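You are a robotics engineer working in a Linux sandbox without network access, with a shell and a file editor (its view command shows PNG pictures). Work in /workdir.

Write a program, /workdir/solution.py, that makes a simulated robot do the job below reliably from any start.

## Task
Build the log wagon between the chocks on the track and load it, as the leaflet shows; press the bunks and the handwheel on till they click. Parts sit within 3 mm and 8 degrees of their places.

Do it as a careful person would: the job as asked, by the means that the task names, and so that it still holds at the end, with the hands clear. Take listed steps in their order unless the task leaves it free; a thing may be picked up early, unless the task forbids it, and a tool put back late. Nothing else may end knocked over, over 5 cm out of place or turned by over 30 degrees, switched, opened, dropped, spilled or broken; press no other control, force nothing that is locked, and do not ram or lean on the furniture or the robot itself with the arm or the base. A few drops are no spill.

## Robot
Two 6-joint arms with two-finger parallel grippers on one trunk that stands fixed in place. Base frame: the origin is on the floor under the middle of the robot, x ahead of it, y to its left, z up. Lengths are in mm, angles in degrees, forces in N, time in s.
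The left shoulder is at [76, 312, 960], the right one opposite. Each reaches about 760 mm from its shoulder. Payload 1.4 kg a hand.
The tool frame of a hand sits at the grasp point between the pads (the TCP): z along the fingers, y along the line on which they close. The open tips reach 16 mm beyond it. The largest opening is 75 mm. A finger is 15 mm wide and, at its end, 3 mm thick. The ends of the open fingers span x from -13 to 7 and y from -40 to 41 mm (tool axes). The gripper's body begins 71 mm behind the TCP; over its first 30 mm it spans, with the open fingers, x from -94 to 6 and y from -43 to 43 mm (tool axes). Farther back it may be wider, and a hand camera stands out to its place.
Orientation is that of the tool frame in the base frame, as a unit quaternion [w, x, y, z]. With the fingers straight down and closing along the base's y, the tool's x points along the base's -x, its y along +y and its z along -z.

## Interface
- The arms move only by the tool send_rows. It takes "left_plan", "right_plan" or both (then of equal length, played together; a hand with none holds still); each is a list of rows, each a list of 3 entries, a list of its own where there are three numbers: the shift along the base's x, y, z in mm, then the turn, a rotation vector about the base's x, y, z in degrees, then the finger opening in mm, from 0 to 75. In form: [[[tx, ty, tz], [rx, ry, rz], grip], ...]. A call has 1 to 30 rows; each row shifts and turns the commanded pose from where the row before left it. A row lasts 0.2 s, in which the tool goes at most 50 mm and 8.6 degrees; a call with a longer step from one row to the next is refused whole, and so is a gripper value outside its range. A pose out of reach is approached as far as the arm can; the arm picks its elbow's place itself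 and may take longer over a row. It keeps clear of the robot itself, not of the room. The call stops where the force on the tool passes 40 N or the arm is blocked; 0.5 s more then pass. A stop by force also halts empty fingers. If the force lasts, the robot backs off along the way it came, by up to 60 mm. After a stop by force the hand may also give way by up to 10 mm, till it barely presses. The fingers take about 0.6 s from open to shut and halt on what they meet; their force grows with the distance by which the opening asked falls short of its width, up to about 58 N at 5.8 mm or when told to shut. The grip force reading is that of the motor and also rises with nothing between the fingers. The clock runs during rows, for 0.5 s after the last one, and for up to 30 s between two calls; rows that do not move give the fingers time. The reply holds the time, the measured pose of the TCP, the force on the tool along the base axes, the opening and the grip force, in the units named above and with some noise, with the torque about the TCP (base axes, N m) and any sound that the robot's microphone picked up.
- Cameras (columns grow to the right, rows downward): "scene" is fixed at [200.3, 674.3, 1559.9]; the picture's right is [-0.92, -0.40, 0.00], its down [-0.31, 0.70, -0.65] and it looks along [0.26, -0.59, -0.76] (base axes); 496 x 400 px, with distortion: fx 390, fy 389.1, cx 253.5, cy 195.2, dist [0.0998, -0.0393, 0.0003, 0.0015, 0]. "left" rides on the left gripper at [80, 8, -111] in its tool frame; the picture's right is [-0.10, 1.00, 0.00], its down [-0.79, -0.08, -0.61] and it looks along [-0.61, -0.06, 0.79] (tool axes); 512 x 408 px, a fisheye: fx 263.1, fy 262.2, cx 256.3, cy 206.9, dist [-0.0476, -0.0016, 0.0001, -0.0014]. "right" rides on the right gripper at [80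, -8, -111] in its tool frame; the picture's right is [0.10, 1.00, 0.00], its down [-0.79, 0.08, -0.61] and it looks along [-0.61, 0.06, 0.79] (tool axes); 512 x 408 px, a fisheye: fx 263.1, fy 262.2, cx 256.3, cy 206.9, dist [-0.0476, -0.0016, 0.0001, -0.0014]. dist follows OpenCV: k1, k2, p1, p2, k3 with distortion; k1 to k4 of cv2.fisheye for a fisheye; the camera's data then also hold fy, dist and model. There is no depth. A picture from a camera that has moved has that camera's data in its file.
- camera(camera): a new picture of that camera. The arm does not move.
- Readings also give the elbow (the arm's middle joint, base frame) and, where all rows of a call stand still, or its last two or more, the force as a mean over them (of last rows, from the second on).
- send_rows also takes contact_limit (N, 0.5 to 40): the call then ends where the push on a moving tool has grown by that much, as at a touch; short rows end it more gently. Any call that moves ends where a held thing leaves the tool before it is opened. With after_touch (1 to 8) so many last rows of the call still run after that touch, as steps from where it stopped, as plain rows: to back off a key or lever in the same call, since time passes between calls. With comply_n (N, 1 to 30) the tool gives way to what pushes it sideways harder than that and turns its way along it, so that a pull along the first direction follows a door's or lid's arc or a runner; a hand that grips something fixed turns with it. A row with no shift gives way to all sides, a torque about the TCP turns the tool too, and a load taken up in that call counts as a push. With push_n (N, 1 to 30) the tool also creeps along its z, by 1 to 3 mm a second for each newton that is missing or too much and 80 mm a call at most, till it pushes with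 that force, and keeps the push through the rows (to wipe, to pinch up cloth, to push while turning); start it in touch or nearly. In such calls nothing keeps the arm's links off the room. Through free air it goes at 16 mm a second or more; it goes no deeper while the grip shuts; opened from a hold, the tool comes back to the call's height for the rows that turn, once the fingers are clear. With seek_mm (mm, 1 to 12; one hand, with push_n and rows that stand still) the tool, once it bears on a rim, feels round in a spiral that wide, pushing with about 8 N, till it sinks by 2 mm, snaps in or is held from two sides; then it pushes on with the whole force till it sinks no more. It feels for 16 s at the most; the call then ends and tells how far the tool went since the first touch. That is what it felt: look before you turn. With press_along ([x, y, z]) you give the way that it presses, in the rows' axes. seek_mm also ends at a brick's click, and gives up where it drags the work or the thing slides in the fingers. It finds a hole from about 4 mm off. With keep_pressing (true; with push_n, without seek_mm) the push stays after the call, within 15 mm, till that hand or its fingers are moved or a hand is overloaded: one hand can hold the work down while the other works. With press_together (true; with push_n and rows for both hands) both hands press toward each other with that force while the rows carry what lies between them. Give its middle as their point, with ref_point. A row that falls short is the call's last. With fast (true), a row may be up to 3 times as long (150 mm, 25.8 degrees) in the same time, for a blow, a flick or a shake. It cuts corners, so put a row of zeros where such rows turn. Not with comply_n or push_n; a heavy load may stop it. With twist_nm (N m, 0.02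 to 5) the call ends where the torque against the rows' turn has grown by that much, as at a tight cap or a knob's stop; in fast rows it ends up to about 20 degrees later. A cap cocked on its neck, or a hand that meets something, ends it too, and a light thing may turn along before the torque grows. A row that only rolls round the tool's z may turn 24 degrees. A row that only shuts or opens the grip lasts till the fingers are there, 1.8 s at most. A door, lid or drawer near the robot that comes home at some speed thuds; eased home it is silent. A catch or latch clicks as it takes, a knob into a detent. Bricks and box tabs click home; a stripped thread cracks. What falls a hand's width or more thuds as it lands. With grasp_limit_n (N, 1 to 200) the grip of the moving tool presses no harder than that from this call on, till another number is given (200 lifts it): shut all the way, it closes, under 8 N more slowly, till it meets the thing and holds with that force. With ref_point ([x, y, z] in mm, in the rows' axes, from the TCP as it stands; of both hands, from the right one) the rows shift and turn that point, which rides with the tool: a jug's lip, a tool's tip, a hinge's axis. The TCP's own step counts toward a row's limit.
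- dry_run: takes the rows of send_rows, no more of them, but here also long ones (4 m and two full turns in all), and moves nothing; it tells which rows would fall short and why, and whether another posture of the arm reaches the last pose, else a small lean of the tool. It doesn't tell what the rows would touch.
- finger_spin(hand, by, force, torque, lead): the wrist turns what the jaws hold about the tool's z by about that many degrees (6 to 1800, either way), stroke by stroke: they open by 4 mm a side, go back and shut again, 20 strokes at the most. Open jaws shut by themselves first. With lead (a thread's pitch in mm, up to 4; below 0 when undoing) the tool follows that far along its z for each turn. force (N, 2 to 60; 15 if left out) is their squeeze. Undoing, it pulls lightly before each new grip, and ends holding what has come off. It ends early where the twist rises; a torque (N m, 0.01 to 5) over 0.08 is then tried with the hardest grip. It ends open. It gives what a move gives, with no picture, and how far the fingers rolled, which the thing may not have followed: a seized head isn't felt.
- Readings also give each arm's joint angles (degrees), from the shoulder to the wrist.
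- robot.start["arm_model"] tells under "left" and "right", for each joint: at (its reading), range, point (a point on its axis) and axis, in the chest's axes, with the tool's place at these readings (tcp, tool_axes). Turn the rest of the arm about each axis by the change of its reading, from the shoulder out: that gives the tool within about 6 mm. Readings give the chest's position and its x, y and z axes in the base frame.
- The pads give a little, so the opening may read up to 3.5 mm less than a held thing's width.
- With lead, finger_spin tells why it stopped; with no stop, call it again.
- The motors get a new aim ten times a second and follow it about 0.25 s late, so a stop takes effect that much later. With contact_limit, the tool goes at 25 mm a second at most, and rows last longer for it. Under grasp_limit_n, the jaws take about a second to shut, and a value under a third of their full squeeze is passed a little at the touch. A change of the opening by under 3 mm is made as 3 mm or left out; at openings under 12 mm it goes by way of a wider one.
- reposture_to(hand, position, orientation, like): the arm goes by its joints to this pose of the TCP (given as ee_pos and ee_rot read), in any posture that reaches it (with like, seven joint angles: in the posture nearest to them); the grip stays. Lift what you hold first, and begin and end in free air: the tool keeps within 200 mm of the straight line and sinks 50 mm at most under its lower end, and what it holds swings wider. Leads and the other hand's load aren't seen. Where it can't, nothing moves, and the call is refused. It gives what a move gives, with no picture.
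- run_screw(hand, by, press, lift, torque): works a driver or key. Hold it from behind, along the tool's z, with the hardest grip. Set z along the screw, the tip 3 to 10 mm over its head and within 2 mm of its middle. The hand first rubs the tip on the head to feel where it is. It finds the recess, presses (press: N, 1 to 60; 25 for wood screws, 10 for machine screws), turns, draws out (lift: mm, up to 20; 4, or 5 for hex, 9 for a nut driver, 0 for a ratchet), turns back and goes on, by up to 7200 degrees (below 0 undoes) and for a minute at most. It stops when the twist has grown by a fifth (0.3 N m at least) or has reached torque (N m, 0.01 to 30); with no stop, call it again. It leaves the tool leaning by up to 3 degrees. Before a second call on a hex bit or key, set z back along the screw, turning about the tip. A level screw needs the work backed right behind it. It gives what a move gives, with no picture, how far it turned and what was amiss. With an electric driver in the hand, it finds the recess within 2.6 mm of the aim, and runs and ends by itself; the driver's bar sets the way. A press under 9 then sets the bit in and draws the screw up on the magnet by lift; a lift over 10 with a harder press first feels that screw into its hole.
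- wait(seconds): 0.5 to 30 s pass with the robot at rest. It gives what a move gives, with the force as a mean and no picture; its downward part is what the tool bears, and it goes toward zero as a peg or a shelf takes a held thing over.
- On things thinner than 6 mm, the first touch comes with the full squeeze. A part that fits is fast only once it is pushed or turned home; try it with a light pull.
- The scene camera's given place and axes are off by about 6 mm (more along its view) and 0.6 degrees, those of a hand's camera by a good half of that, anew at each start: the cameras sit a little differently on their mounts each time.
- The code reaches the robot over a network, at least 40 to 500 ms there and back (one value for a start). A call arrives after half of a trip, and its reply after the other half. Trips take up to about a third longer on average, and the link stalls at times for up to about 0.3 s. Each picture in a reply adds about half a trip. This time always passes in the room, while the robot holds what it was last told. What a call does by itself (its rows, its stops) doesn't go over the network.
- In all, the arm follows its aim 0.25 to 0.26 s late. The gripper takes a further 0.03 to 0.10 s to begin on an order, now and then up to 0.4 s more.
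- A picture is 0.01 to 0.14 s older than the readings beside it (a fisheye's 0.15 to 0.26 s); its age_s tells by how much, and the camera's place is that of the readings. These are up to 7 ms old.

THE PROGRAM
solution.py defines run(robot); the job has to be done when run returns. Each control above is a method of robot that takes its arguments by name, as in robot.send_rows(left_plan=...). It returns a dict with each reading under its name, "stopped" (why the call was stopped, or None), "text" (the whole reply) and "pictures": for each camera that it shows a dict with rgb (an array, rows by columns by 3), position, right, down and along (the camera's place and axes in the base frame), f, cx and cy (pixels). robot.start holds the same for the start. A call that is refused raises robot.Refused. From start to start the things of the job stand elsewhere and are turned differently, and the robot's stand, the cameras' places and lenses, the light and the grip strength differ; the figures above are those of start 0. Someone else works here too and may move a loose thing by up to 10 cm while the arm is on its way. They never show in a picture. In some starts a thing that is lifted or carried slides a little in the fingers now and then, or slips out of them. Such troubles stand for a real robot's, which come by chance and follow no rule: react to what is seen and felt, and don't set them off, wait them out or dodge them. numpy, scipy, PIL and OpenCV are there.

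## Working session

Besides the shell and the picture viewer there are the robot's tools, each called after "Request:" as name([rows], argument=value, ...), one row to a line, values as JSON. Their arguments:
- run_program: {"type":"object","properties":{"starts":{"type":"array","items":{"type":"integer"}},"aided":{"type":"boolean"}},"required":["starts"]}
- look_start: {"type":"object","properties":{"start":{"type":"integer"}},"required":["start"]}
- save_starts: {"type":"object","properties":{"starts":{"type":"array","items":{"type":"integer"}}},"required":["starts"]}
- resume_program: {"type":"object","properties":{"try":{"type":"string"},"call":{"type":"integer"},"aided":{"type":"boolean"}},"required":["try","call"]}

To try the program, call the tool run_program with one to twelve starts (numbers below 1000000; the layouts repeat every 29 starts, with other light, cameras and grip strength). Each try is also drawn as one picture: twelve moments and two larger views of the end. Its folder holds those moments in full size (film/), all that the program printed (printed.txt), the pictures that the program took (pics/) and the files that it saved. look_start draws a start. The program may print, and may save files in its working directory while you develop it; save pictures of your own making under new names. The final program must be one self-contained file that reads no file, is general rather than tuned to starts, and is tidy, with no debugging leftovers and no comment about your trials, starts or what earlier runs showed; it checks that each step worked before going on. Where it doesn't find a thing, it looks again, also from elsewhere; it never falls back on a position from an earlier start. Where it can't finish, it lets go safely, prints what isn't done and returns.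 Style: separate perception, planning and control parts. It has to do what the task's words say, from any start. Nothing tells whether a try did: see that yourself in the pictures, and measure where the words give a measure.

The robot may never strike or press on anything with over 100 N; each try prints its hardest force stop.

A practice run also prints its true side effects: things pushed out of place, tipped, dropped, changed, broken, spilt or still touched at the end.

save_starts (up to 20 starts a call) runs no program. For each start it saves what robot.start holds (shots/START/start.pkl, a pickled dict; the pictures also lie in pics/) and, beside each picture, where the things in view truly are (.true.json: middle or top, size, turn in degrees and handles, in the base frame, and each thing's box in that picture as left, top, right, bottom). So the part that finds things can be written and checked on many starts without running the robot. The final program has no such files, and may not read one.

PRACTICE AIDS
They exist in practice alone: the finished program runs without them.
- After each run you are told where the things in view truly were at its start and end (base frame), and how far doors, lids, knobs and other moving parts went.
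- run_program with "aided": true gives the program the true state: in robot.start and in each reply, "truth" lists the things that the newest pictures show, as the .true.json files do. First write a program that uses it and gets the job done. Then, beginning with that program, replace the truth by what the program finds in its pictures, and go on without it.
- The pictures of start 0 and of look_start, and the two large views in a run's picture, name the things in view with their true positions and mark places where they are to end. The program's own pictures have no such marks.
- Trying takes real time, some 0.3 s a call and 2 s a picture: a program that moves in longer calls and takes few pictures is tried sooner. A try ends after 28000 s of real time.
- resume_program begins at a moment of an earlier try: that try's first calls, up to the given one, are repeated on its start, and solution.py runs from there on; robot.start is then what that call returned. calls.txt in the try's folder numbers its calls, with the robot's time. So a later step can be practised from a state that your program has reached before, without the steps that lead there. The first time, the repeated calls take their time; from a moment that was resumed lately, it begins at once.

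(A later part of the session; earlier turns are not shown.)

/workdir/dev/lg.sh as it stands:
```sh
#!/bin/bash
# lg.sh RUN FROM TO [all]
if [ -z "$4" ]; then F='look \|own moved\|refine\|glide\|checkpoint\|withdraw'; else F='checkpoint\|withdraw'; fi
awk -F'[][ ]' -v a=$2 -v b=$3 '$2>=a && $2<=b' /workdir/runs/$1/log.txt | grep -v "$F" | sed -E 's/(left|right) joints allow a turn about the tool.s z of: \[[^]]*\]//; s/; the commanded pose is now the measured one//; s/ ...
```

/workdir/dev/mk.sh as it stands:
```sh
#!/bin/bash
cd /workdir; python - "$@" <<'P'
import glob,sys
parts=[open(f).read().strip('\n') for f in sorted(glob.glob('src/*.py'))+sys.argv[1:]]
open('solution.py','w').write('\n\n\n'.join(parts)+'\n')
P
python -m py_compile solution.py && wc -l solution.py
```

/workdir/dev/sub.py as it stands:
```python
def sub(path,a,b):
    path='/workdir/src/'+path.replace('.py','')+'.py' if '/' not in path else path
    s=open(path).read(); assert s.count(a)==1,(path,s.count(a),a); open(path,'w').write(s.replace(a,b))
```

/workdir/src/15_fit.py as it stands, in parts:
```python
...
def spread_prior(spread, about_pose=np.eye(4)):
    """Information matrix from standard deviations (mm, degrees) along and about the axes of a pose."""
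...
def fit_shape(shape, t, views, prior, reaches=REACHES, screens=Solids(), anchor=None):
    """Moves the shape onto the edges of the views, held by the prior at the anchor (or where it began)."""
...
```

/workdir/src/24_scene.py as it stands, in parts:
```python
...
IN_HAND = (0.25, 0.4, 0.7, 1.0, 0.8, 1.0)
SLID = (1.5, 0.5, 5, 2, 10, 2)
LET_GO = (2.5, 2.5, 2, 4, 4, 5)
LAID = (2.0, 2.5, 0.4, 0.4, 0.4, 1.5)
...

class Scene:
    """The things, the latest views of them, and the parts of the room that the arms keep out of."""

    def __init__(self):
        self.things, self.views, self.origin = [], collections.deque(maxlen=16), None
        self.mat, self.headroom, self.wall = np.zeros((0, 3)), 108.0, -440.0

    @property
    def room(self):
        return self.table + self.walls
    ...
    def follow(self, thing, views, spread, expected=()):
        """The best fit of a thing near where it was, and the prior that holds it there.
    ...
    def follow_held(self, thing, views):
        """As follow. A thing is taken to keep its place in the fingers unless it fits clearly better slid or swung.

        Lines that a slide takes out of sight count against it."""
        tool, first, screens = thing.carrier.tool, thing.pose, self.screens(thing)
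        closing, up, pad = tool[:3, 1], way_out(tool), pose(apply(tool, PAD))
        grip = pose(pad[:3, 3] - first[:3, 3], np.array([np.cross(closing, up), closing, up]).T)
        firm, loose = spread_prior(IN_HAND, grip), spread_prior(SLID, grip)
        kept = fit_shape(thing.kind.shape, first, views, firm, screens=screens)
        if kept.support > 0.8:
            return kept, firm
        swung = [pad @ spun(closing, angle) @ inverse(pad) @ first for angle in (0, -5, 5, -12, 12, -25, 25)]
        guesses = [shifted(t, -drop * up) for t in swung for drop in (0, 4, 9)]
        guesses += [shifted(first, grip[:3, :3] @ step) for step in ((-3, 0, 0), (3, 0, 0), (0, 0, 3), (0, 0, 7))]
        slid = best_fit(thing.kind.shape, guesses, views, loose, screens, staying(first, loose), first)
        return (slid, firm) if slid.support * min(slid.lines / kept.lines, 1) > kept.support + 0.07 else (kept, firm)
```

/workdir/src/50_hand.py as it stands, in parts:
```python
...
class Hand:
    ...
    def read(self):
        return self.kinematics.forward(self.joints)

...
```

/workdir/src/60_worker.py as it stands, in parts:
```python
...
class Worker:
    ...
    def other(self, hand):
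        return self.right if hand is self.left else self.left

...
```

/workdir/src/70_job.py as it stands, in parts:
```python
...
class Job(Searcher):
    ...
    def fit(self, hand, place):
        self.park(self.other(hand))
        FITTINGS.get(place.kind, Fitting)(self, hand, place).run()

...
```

```bash
cd /workdir && python - <<'P'
exec(open('/workdir/dev/sub.py').read())
sub('24_scene','''SLID = (1.5, 0.5, 5, 2, 10, 2)
''','''EASED = (1.5, 0.5, 1.5, 2, 3, 2)
SLID = (1.5, 0.5, 5, 2, 10, 2)
''')
sub('24_scene','''class Scene:
    """The things, the latest''','''def clearly_better(fit, other):
    """Whether a fit is clearly the better of two. Lines that it takes out of sight count against it."""
    return fit.support * min(fit.lines / other.lines, 1) > other.support + 0.07


class Scene:
    """The things, the latest''')
sub('24_scene','''        """As follow. A thing is taken to keep its place in the fingers unless it fits clearly better slid or swung.

        Lines that a slide takes out of sight count against it."""
''','''        """As follow. A thing is taken to have moved no farther in the fingers than the views clearly show."""
''')
sub('24_scene','''        return (slid, firm) if slid.support * min(slid.lines / kept.lines, 1) > kept.support + 0.07 else (kept, firm)''','''        eased = fit_shape(thing.kind.shape, first, views, spread_prior(EASED, grip), screens=screens)
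        if clearly_better(slid, kept) and clearly_better(slid, eased):
            return slid, firm
        return eased if clearly_better(eased, kept) else kept, firm''')
P
grep -n "lines" src/15_fit.py | head; cat dev/held3.py; ls runs | tail -30; nproc
```

```text
15:    """Pixels and unit normals of lines in the picture, and which of them the picture shows."""
40:    """How far lines move along their normals (px) when their points are nudged about the pivot."""
46:def visible_lines(shape, t, view, screens=Solids()):
47:    """The lines of a shape at pose t that the view shows: points, pixels and normals."""
68:    """A fitted pose, with how many of the shape's lines show and the share of them that the pictures bear out."""
70:    def __init__(self, t, share=0.0, lines=1):
71:        self.pose, self.support, self.merit, self.lines = t, share, share, lines
76:    points, pixels, normals = visible_lines(shape, t, view, screens)
92:    """The step that brings the lines onto their edges, the information gained, and the lines' support."""
120:    """Moves things and cameras together until the things' lines lie on the pictures' edges.
import pickle,sys,numpy as np
out=sum((pickle.load(open(f,'rb')) for f in sys.argv[1:]),[]); print(len(out))
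for name in out[0][2]:
    z=np.array([np.abs(r[2][name][1:,2]).max() for r in out]); xy=np.array([np.hypot(*r[2][name][1:,:2].T).max() for r in out])
    print(name,'max|dz| >2: %d >3: %d >4: %d  rms %.2f | xy>2: %d >3: %d rms %.2f sup %.3f'%((z>2).sum(),(z>3).sum(),(z>4).sum(),np.sqrt((z**2).mean()),(xy>2).sum(),(xy>3).sum(),np.sqrt((xy**2).mean()),np.mean([r[2][name][1:,3].mean() for r in out])))
for run,ns,res in out:
    if max(np.abs(v[:,2]).max() for v in res.values())>3: print(run[-3:],ns[0],' || '.join(k+' '+' '.join('%.0f'%x for x in v[:8,2]) for k,v in res.items()))
077_start257
077_start258
078_start164
079_start164
080_start164
081_start259
081_start260
081_start261
081_start262
081_start263
081_start264
081_start265
081_start266
081_start267
081_start268
081_start271
081_start272
082_start271
083_start260
083_start271
083_start273
083_start274
083_start275
083_start276
083_start277
083_start278
083_start279
083_start280
083_start281
083_start282
2
```

```bash
cd /workdir && sed -i 's/^VAR=dict(old=old,t1=.*/def old(self,thing,views):\n    first,screens=thing.pose,self.screens(thing); grip,guesses=guesses_of(thing)\n    firm,loose=spread_prior(IN_HAND,grip),spread_prior(SLID,grip)\n    kept=fit_shape(thing.kind.shape,first,views,firm,screens=screens)\n    if kept.support>0.8: return kept,firm\n    slid=best_fit(thing.kind.shape,guesses,views,loose,screens,staying(first,loose),first)\n    return (slid,firm) if slid.support*min(slid.lines\/kept.lines,1)>kept.support+0.07 else (kept,firm)\nVAR=dict(old=old,t1=tiers((1.5,0.5,1.5,2,3,2)))/' dev/held2.py && dev/mk.sh dev/dbg.py && grep -n "^KINDS\|^[A-Z]* = Kind" src/20_parts.py | cut -c1-100
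R=$(ls runs | grep "^083")
(timeout 500 python dev/held2.py bunk /tmp/hb.pkl $R; timeout 200 python dev/held2.py handwheel /tmp/hh.pkl $R) > /tmp/o1 2>&1 &
(timeout 500 python dev/held2.py coupler /tmp/hc.pkl $R) > /tmp/o2 2>&1; wait; tail -3 /tmp/o1 /tmp/o2; for f in hb hh hc; do python dev/held3.py /tmp/$f.pkl | head -8 | cut -c1-200; done
```

```text
3397 solution.py
161:TRACK = Kind("track", track_shape(), turnings(EZ, 180))
162:LEAFLET = Kind("leaflet", leaflet_shape(), centre=(-90, 0, 15))
166:WHEELSET = Kind("wheelset", wheelset_shape(), turnings(EY, 10, EZ),
168:FRAME = Kind("frame", frame_shape(), ways=grips(14, EY, -EZ, [(x, 0, 35) for x in (0, 14, -14)],
170:COUPLER = Kind("coupler", coupler_shape(), depth=7, centre=(0, 0, 6), rests=topplings(EX, (0, 90
178:BUNK = Kind("bunk", bunk_shape(), turnings(EZ, 180), depth=8, centre=(0, 0, 7),
183:HANDWHEEL = Kind("handwheel", handwheel_shape(), turnings(EZ, 10), depth=7, centre=(0, 0, 6.5), 
187:STAKE = Kind("stake", stake_shape(), turnings(EZ, 10), depth=9, centre=(0, 0, 30), axis=EZ, rest
192:LOG = Kind("log", log_shape(), turnings(EX, 10, EZ),
25
old max|dz| >2: 1 >3: 0 >4: 0  rms 0.82 | xy>2: 4 >3: 3 rms 1.58 sup 0.636
t1 max|dz| >2: 0 >3: 0 >4: 0  rms 0.59 | xy>2: 2 >3: 2 rms 1.48 sup 0.635
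12
old max|dz| >2: 1 >3: 0 >4: 0  rms 0.89 | xy>2: 2 >3: 0 rms 1.09 sup 0.553
t1 max|dz| >2: 1 >3: 0 >4: 0  rms 0.89 | xy>2: 2 >3: 0 rms 1.15 sup 0.550
25
old max|dz| >2: 1 >3: 0 >4: 0  rms 0.68 | xy>2: 4 >3: 2 rms 1.33 sup 0.548
t1 max|dz| >2: 2 >3: 1 >4: 1  rms 1.00 | xy>2: 4 >3: 1 rms 1.21 sup 0.544
282 379 old 0 -0 -1 -1 -1 -1 -0 || t1 0 -0 -0 -1 -1 -4 -4tail: option used in invalid context -- 3
```

```bash
cd /workdir && W=170 dev/lg.sh 083_start260 392 408 | head -40; echo ....; W=170 dev/lg.sh 083_start260 785 830 | head -60
```

```text
396 take opening 13.0
398 FORCE right 12 [-4.4 -2.8 11. ] learn True 32 held bunk lag 9.3
401 PRINT right bunk: the right arm has met something
....
785 align [-0.87 -1.33 8.57] 0.6
794 lower 5.5 [1.61 2. 7.87] 2.9 [ 5.8 -3.5 5.1]
794 PRINT far stake of the right bunk: the left arm does not reach there
794 CLIP left [0. 0. 9. 0. 0. 0.]
814 align [-0.1 0.08 10.26] 1.1
823 PRINT far stake of the right bunk: the frame is not where it was
```

```bash
cd /workdir && W=200 dev/lg.sh 083_start260 770 850 a | cut -c1-200 | head -70; cat src/62_place.py
```

```text
771 look 770 left share 0.93 innov [ 0.78 -0.12 1.5 -0.24 -0.06 0.04] doubt 0.29
771 look 771 right share 0.82 innov [-0. -0.09 0.13 -0.04 0.04 0.02] doubt 0.44
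771 stake 0.62/60 0.55/63 own moved [ -3.77 -0.65 8.72 1.09 -12.68 -0.25] at [457.27 -65.48 834.53]
771 frame 0.76/270 0.67/305 own moved [-0.28 -0.3 0.08 0.09 0.07 0.02] at [421.62 -3.7 774.73]
771 bunk 0.88/112 0.81/65 own moved [ 0.02 0.14 -0.01 -0.08 -0.05 0.05] at [421.7 -55.91 815.82]
772 glide left left -1.5 off [ 0.44 -7.78] F [-0.3 -0.5 0. ] 1 calls
773 glide left left -2.4 off [-0.17 -6.67] F [ 3.5 -2.4 2.1] 1 calls
773 CLIP left [0. 0. 1.2 0. 0. 0. ]
777 look 776 left share 0.92 innov [-2.13 2.14 -1.89 0.24 -0.03 -0.02] doubt 0.32
777 look 777 right share 0.81 innov [ 0.12 -0.09 0.11 -0.01 0.02 -0. ] doubt 0.45
777 stake 0.68/58 0.41/68 own moved [-0.18 0.06 -0.55 -0.1 0. 0.03] at [455.42 -53.9 837.72]
777 frame 0.81/288 0.63/321 own moved [-0.09 0.13 -0.05 -0.02 -0.04 -0.01] at [421.78 -3.66 774.65]
777 bunk 0.86/108 0.83/80 own moved [ 0. -0.11 -0.04 -0.12 0.06 -0.09] at [421.75 -55.84 815.74]
782 glide left left -2.1 off [-1.39 1.73] F [ 7.2 -3.3 0.4] 5 calls
785 glide left left -1.9 off [-1.34 0.87] F [ 4.9 -4.2 0.9] 3 calls
785 align [-0.87 -1.33 8.57] 0.6
792 glide left left 0.6 off [ 2.32 -1.24] F [ 5.8 -3.5 5.1] 7 calls
794 look 793 left share 0.92 innov [ 0.94 -0.15 1.63 -0.13 -0.2 0.03] doubt 0.25
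794 look 794 right share 0.79 innov [ 0.04 -0.03 -0.33 -0.05 0.02 -0.04] doubt 0.40
794 stake 0.60/52 0.48/59 own moved [ 0.2 0.16 0.25 -0.12 0.07 0.06] at [460.43 -57.36 827.26]
794 frame 0.80/278 0.68/301 own moved [-0.27 0.44 0.63 -1.1 0.21 0.01] at [422.19 -3.42 775.28]
794 bunk 0.84/107 0.74/78 own moved [ 0.01 0.1 0.02 -0.26 0.05 0.2 ] at [423.08 -55.76 816.19]
794 lower 5.5 [1.61 2. 7.87] 2.9 [ 5.8 -3.5 5.1]
794 PRINT far stake of the right bunk: the left arm does not reach there
794 CLIP left [0. 0. 9. 0. 0. 0.]
801 look 800 left share 0.94 innov [-3.09 -0.53 -0.51 0.11 -0.21 -0.21] doubt 0.31
801 look 801 right share 0.75 innov [ 0.88 0.37 0.62 -0.09 -0.12 0.16] doubt 0.54
801 stake 0.73/58 0.49/49 own moved [ 1.06 0.08 -2.54 -0.29 6.06 0.41] at [460.27 -56.46 851.23]
801 frame 0.79/289 0.71/524 own moved [ 0.7 -1.02 -0.92 1.13 -0.18 -0.24] at [421.45 -4.08 774.43]
801 bunk 0.91/112 0.80/123 own moved [-0.09 0.06 -0.1 0.53 -0.07 0.06] at [421.4 -56.2 815.4]
804 look 803 left share 0.92 innov [ 0.86 -1.09 -0.37 0.17 -0.02 -0.15] doubt 0.29
804 look 804 right share 0.70 innov [ 0.02 0.11 -0.08 -0.07 0.07 0.01] doubt 0.40
804 stake 0.73/58 0.49/48 own moved [-0.2 -0.09 0.29 0.12 -0.26 -0.06] at [451.97 -56.2 834.99]
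804 frame 0.85/279 0.70/525 own moved [-0.13 -0.05 -0.09 -0.02 0.02 -0. ] at [421.5 -3.99 774.4 ]
804 bunk 0.87/106 0.76/119 own moved [ 0.07 0.04 -0.01 0.08 -0.12 -0.02] at [421.49 -56.19 815.36]
812 glide left left -0.2 off [ 0.49 -1. ] F [-4.4 4.6 -1.6] 8 calls
814 glide left left -0.2 off [0.08 0.09] F [ 2.4 -2.2 1.2] 2 calls
814 align [-0.1 0.08 10.26] 1.1
821 glide left left 1.9 off [ 4.41 -1.84] F [ 3.5 -1.3 5.8] 7 calls
823 look 822 left share 0.93 innov [ 2.13 1.93 1.27 0.07 -0.42 0.32] doubt 0.28
823 look 823 right share 0.76 innov [-0.14 0.32 -0.04 0.01 0.09 0.14] doubt 0.39
823 stake 0.76/50 0.65/37 own moved [ 1.01 0.08 -0.21 -0.19 2.59 0.2 ] at [462.88 -55.24 828.07]
823 frame MISSING 0.11/263 0.25/524 own moved [0. 0. 0. 0. 0. 0.] at [421.51 -4.08 774.44]
823 bunk MISSING 0.20/108 0.27/121 own moved [ 0. 0. 0. -0. -0. 0.] at [421.51 -56.28 815.4 ]
823 PRINT far stake of the right bunk: the frame is not where it was
828 look 828 right share 0.90 innov [ 0.07 -0.2 0.43 -0.16 0.05 0.11] doubt 0.77
830 look 830 right share 0.85 innov [ 0.15 -0.44 -0.79 -0.12 0.09 -0.05] doubt 0.85
832 look 832 right share 0.92 innov [ 0.45 -0.26 0.31 -0.01 0.04 0.2 ] doubt 0.62
832 search [421.32 -4.01 774.31]
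836 look 836 left share 0.93 innov [ 0.04 0.72 -0.32 0.22 0.3 -0.15] doubt 0.25
836 stake 0.76/58 own moved [-1.74 0.05 0.68 -0.17 -2.36 0.09] at [273.56 -22.33 771.18]
838 look 838 left share 0.91 innov [ 1.25 0.16 -0.54 0.07 -0.14 0.25] doubt 0.22
838 stake 0.75/58 own moved [-0.01 -0.02 0.07 0.02 -0.09 -0.01] at [278.05 -20.74 751.64]
842 glide left left -0.1 off [-0.55 0.14] F [-0.9 1.1 -0.1] 4 calls
844 let_go [ 0.1 -0.9 -2.4]
845 look 845 left share 0.95 innov [-0.06 0.78 -0.11 0.02 -0.03 -0.01] doubt 0.25
845 stake MISSING 0.06/84 own moved [ 0. 0. 0. -0. -0. 0.] at [275.17 -22.31 747.65]
845 set_down None
845 put_away None
848 look 848 right share 0.94 innov [ 0.1 -0.57 -1.42 -0.61 0.12 0.01] doubt 0.40
850 look 850 right share 0.95 innov [-0.66 -0.11 -1.55 -0.45 -0.2 -0.23] doubt 0.36
# ======================================================================================================
# Control: putting a part in its place
# ======================================================================================================

class Fitting:
    """Puts the part that a hand holds in a place, while the other hand watches.

    Where the part does not enter, it is tried a little aside: mostly along the pads, where its place is least sure."""

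    OFFSETS = ((0, 0), (0, 0), (-1.2, 0), (1.2, 0), (-2.3, 0), (2.3, 0), (0, 0.9), (0, -0.9))

    def __init__(self, worker, hand, place):
        self.worker, self.scene, self.hand, self.place = worker, worker.scene, hand, place
        self.part, self.helper, self.eyes = hand.held, worker.other(hand), [hand]
        self.depth, self.hold, self.turned, self.clicks = place.kind.depth, None, np.eye(4), worker.link.clicks

    def run(self):
        self.bring()
        along = unit(np.cross(self.hold.tool[:3, 1], EZ))
        for offset in np.array(self.OFFSETS) @ [along, np.cross(EZ, along)]:
            self.align(offset)
            if self.enter(offset):
                break
            self.hand.line(self.tool_at(self.depth + 16), 4, learn=False)
        else:
            raise Trouble(f"the {self.place.name} does not go in")
        if self.worker.link.popped and not self.clicked:
            raise Trouble("a part has come unsnapped")
        self.place.take_in(self.part)
        self.place.clicked = self.place.snaps and self.clicked
        self.worker.let_go(self.hand, self.hold)
        spreads = {self.part: LET_GO} | dict.fromkeys(self.neighbours(), LAID) | self.bearers()
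        self.worker.see(self.eyes, spreads, {self.part: [self.place.over()]} | self.rockings())

    @property
    def clicked(self):
        return self.worker.link.clicks > self.clicks

    def goal(self, height):
        return self.place.over(height) @ self.turned

    def tool_at(self, height):
        return self.goal(height) @ inverse(self.part.own)

    def bearers(self):
        """The parts under the place, with how far each may have moved."""
        return {thing: SEATED for thing in self.scene.things
                if self.place.below.part.rides_on(thing) and thing.kind not in LANDMARKS}

    def neighbours(self):
        """The parts that the work may have pushed aside."""
        return []

    def rockings(self):
        """How the frame may stand while a part bears on it beyond its wheels."""
        below, x = self.place.below, self.place.own[0, 3]
        if abs(x) <= AXLE_X or below.kind is not FRAME:
            return {}
        axle = pose((np.sign(x) * AXLE_X, 0, SEAT_Z))
        return {below.part: [below.over() @ axle @ spun(EY, np.sign(x) * angle) @ inverse(axle) for angle in (0, 1.5, 3, 4.5, 6)]}

    def see(self):
        self.worker.see(self.eyes, {self.part: IN_HAND} | self.bearers(), self.rockings())

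    def bring(self):
        """Carries the part to above its place, and brings the other camera to where it sees the work."""
        hand, part, goal = self.hand, self.part, self.place.over()
        self.hold = plan_release(hand.arm, part, hand.opening + 1.5, goal, self.scene.room + self.scene.solids(part), True)
        if self.hold is None:
            raise Trouble(f"the {self.place.name} can't be put in with this grip")
        self.turned = inverse(goal) @ self.hold.tool @ part.own
        self.worker.go(hand, hand.arm.solve(self.tool_at(self.place.entry)))
        working = union(hand.arm.solids(hand.arm.solve(self.tool_at(height)), hand.opening + 16)
                        for height in (0, self.place.entry + 12))
        point = apply(self.place.over(self.depth / 2), part.kind.centre)
        own_sight = unit(point - apply(self.hold.tool, hand.arm.mount[:3, 3]))
        screens = hand.arm.solids(hand.arm.solve(self.hold.tool), hand.opening) + self.scene.solids(part)
        screens, marks = screens.near(point, 200), apply(self.place.over(self.depth / 2), part.kind.shape.skin[:24])
        mouth = apply(self.place.over(self.depth + 3), 4 * np.array([EX, -EX, EY, -EY, EZ]))

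        def fault(eye):
            shown = (1 - screens.hides(marks, eye).mean()) * (1 - 0.6 * screens.hides(mouth, eye).mean())
            return -3 * np.log(max(shown * (1 - (unit(point - eye) @ own_sight) ** 2), 0.01))

        if self.worker.face(self.helper, point, 190, 35, range(-60, 61, 20), working.grown(ARMS_APART) + part.solids, fault):
            self.eyes.append(self.helper)
        self.see()

    def align(self, offset):
        """Brings the part to just above where it enters, by what the cameras see."""
        hand = self.hand
        for attempt in range(4):
            if attempt or self.place.entry > self.depth + 20:
                hand.line(self.tool_at(self.depth + 17), 4)
            hand.line(self.tool_at(self.depth + 8), 2.5)
            self.see()
            for height in (4.5, 1.5):
                goal = shifted(self.goal(self.depth + height), offset)
                hand.glide(self.part.own[:3, 3], goal[:3, 3])
            if np.linalg.norm((self.part.pose - goal)[:2, 3]) < 0.8 and gap(self.part.pose, goal)[1] < 1.5:
                break

    def lower(self, height, offset):
        """Lets the part down to a height, or till it is held up; gives the height down to which it is both felt and seen."""
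        felt = height + self.hand.glide(self.part.own[:3, 3], self.goal(height)[:3, 3] + offset, 0.9, 3)
        self.see()
        return max(felt, self.place.miss(self.part)[0][2])

    def enter(self, offset):
        """Lets the part down into its place, all but the last bit, which it falls; tells whether it went in."""
        if self.lower(self.depth - 3.5, offset) > self.depth - 1.8:
            return False
        return self.lower(2, offset) < self.depth - 2.8


class Laying(Fitting):
    """Puts in a log, which nothing but the hand brings to its place lengthwise.

    To leave a margin, one that lands near the end of its tolerance is laid again, each time less strictly."""

    def run(self):
        self.place.end_play = 1.8 + 0.5 * self.place.tries
        super().run()
        self.place.tries += 1
        self.place.end_play += 0.8 * self.place.filled

    def neighbours(self):
        return [log for log in self.scene.of(LOG) if log.carrier is self.place.below.part and log is not self.part]

    def enter(self, offset):
        if not super().enter(offset):
            return False
        for _ in range(3):
            if abs(self.place.miss(self.part)[0][0]) < 1.0:
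                break
            self.hand.line(self.tool_at(8), 3)
            self.lower(2, np.zeros(3))
        return True


class Pressing(Fitting):
    """Puts in a part and presses it on before it lets go."""

    def enter(self, offset):
        self.lower(self.depth - 4, offset)
        if not self.entered and np.linalg.norm(self.place.miss(self.part)[0][:2]) < 2.5:
            self.hand.feel_in()
            self.see()
        if self.entered and not self.clicked:
            self.hand.glide(self.part.own[:3, 3], self.goal(1)[:3, 3], 0.9, 3)
        if self.entered and not self.clicked:
            self.worker.press(self.hand)
            if not self.clicked:
                self.see()
        return self.clicked or self.place.holds(self.part)

    @property
    def entered(self):
        return self.clicked or self.place.miss(self.part)[0][2] < self.depth - 2.5


class Snapping:
    """Grasps a part that sits loosely in its place and presses it home, while the other hand keeps the wagon from tipping.

    One that shows to be right down after three full presses is home, though its click was not heard."""

    def __init__(self, worker, place):
        self.worker, self.place, self.part, self.frame = worker, place, place.part, place.below.part
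        self.hand = worker.right if place.own[0, 3] > 0 else worker.left
        self.helper = worker.other(self.hand)

    def run(self):
        worker, hand, helper, clicks = self.worker, self.hand, self.helper, self.worker.link.clicks
        self.part.pose = self.place.over(1)
        plan = plan_snapping(hand.arm, helper.arm, self.place, worker.scene)
        if plan is None:
            raise Trouble(f"the hands have no room to press the {self.place.name} on")
        hold, touch = plan
        worker.park(hand)
        worker.touch(helper, touch, self.frame)
        worker.grasp(hand, self.part, hold)
        try:
            worker.press(hand, [(helper, touch.tip)])
        finally:
            self.place.clicked = worker.link.clicks > clicks
        self.place.tries += 1
        worker.let_go(hand, hold)
        helper.rise(HOVER)
        worker.see([hand, helper], {self.part: SEATED if self.place.clicked else LET_GO, self.frame: SEATED})
        self.place.clicked |= self.place.tries >= 3 and self.place.miss(self.part)[0][2] < 0.7
        if not self.place.clicked:
            raise Trouble(f"the {self.place.name} did not click")
```

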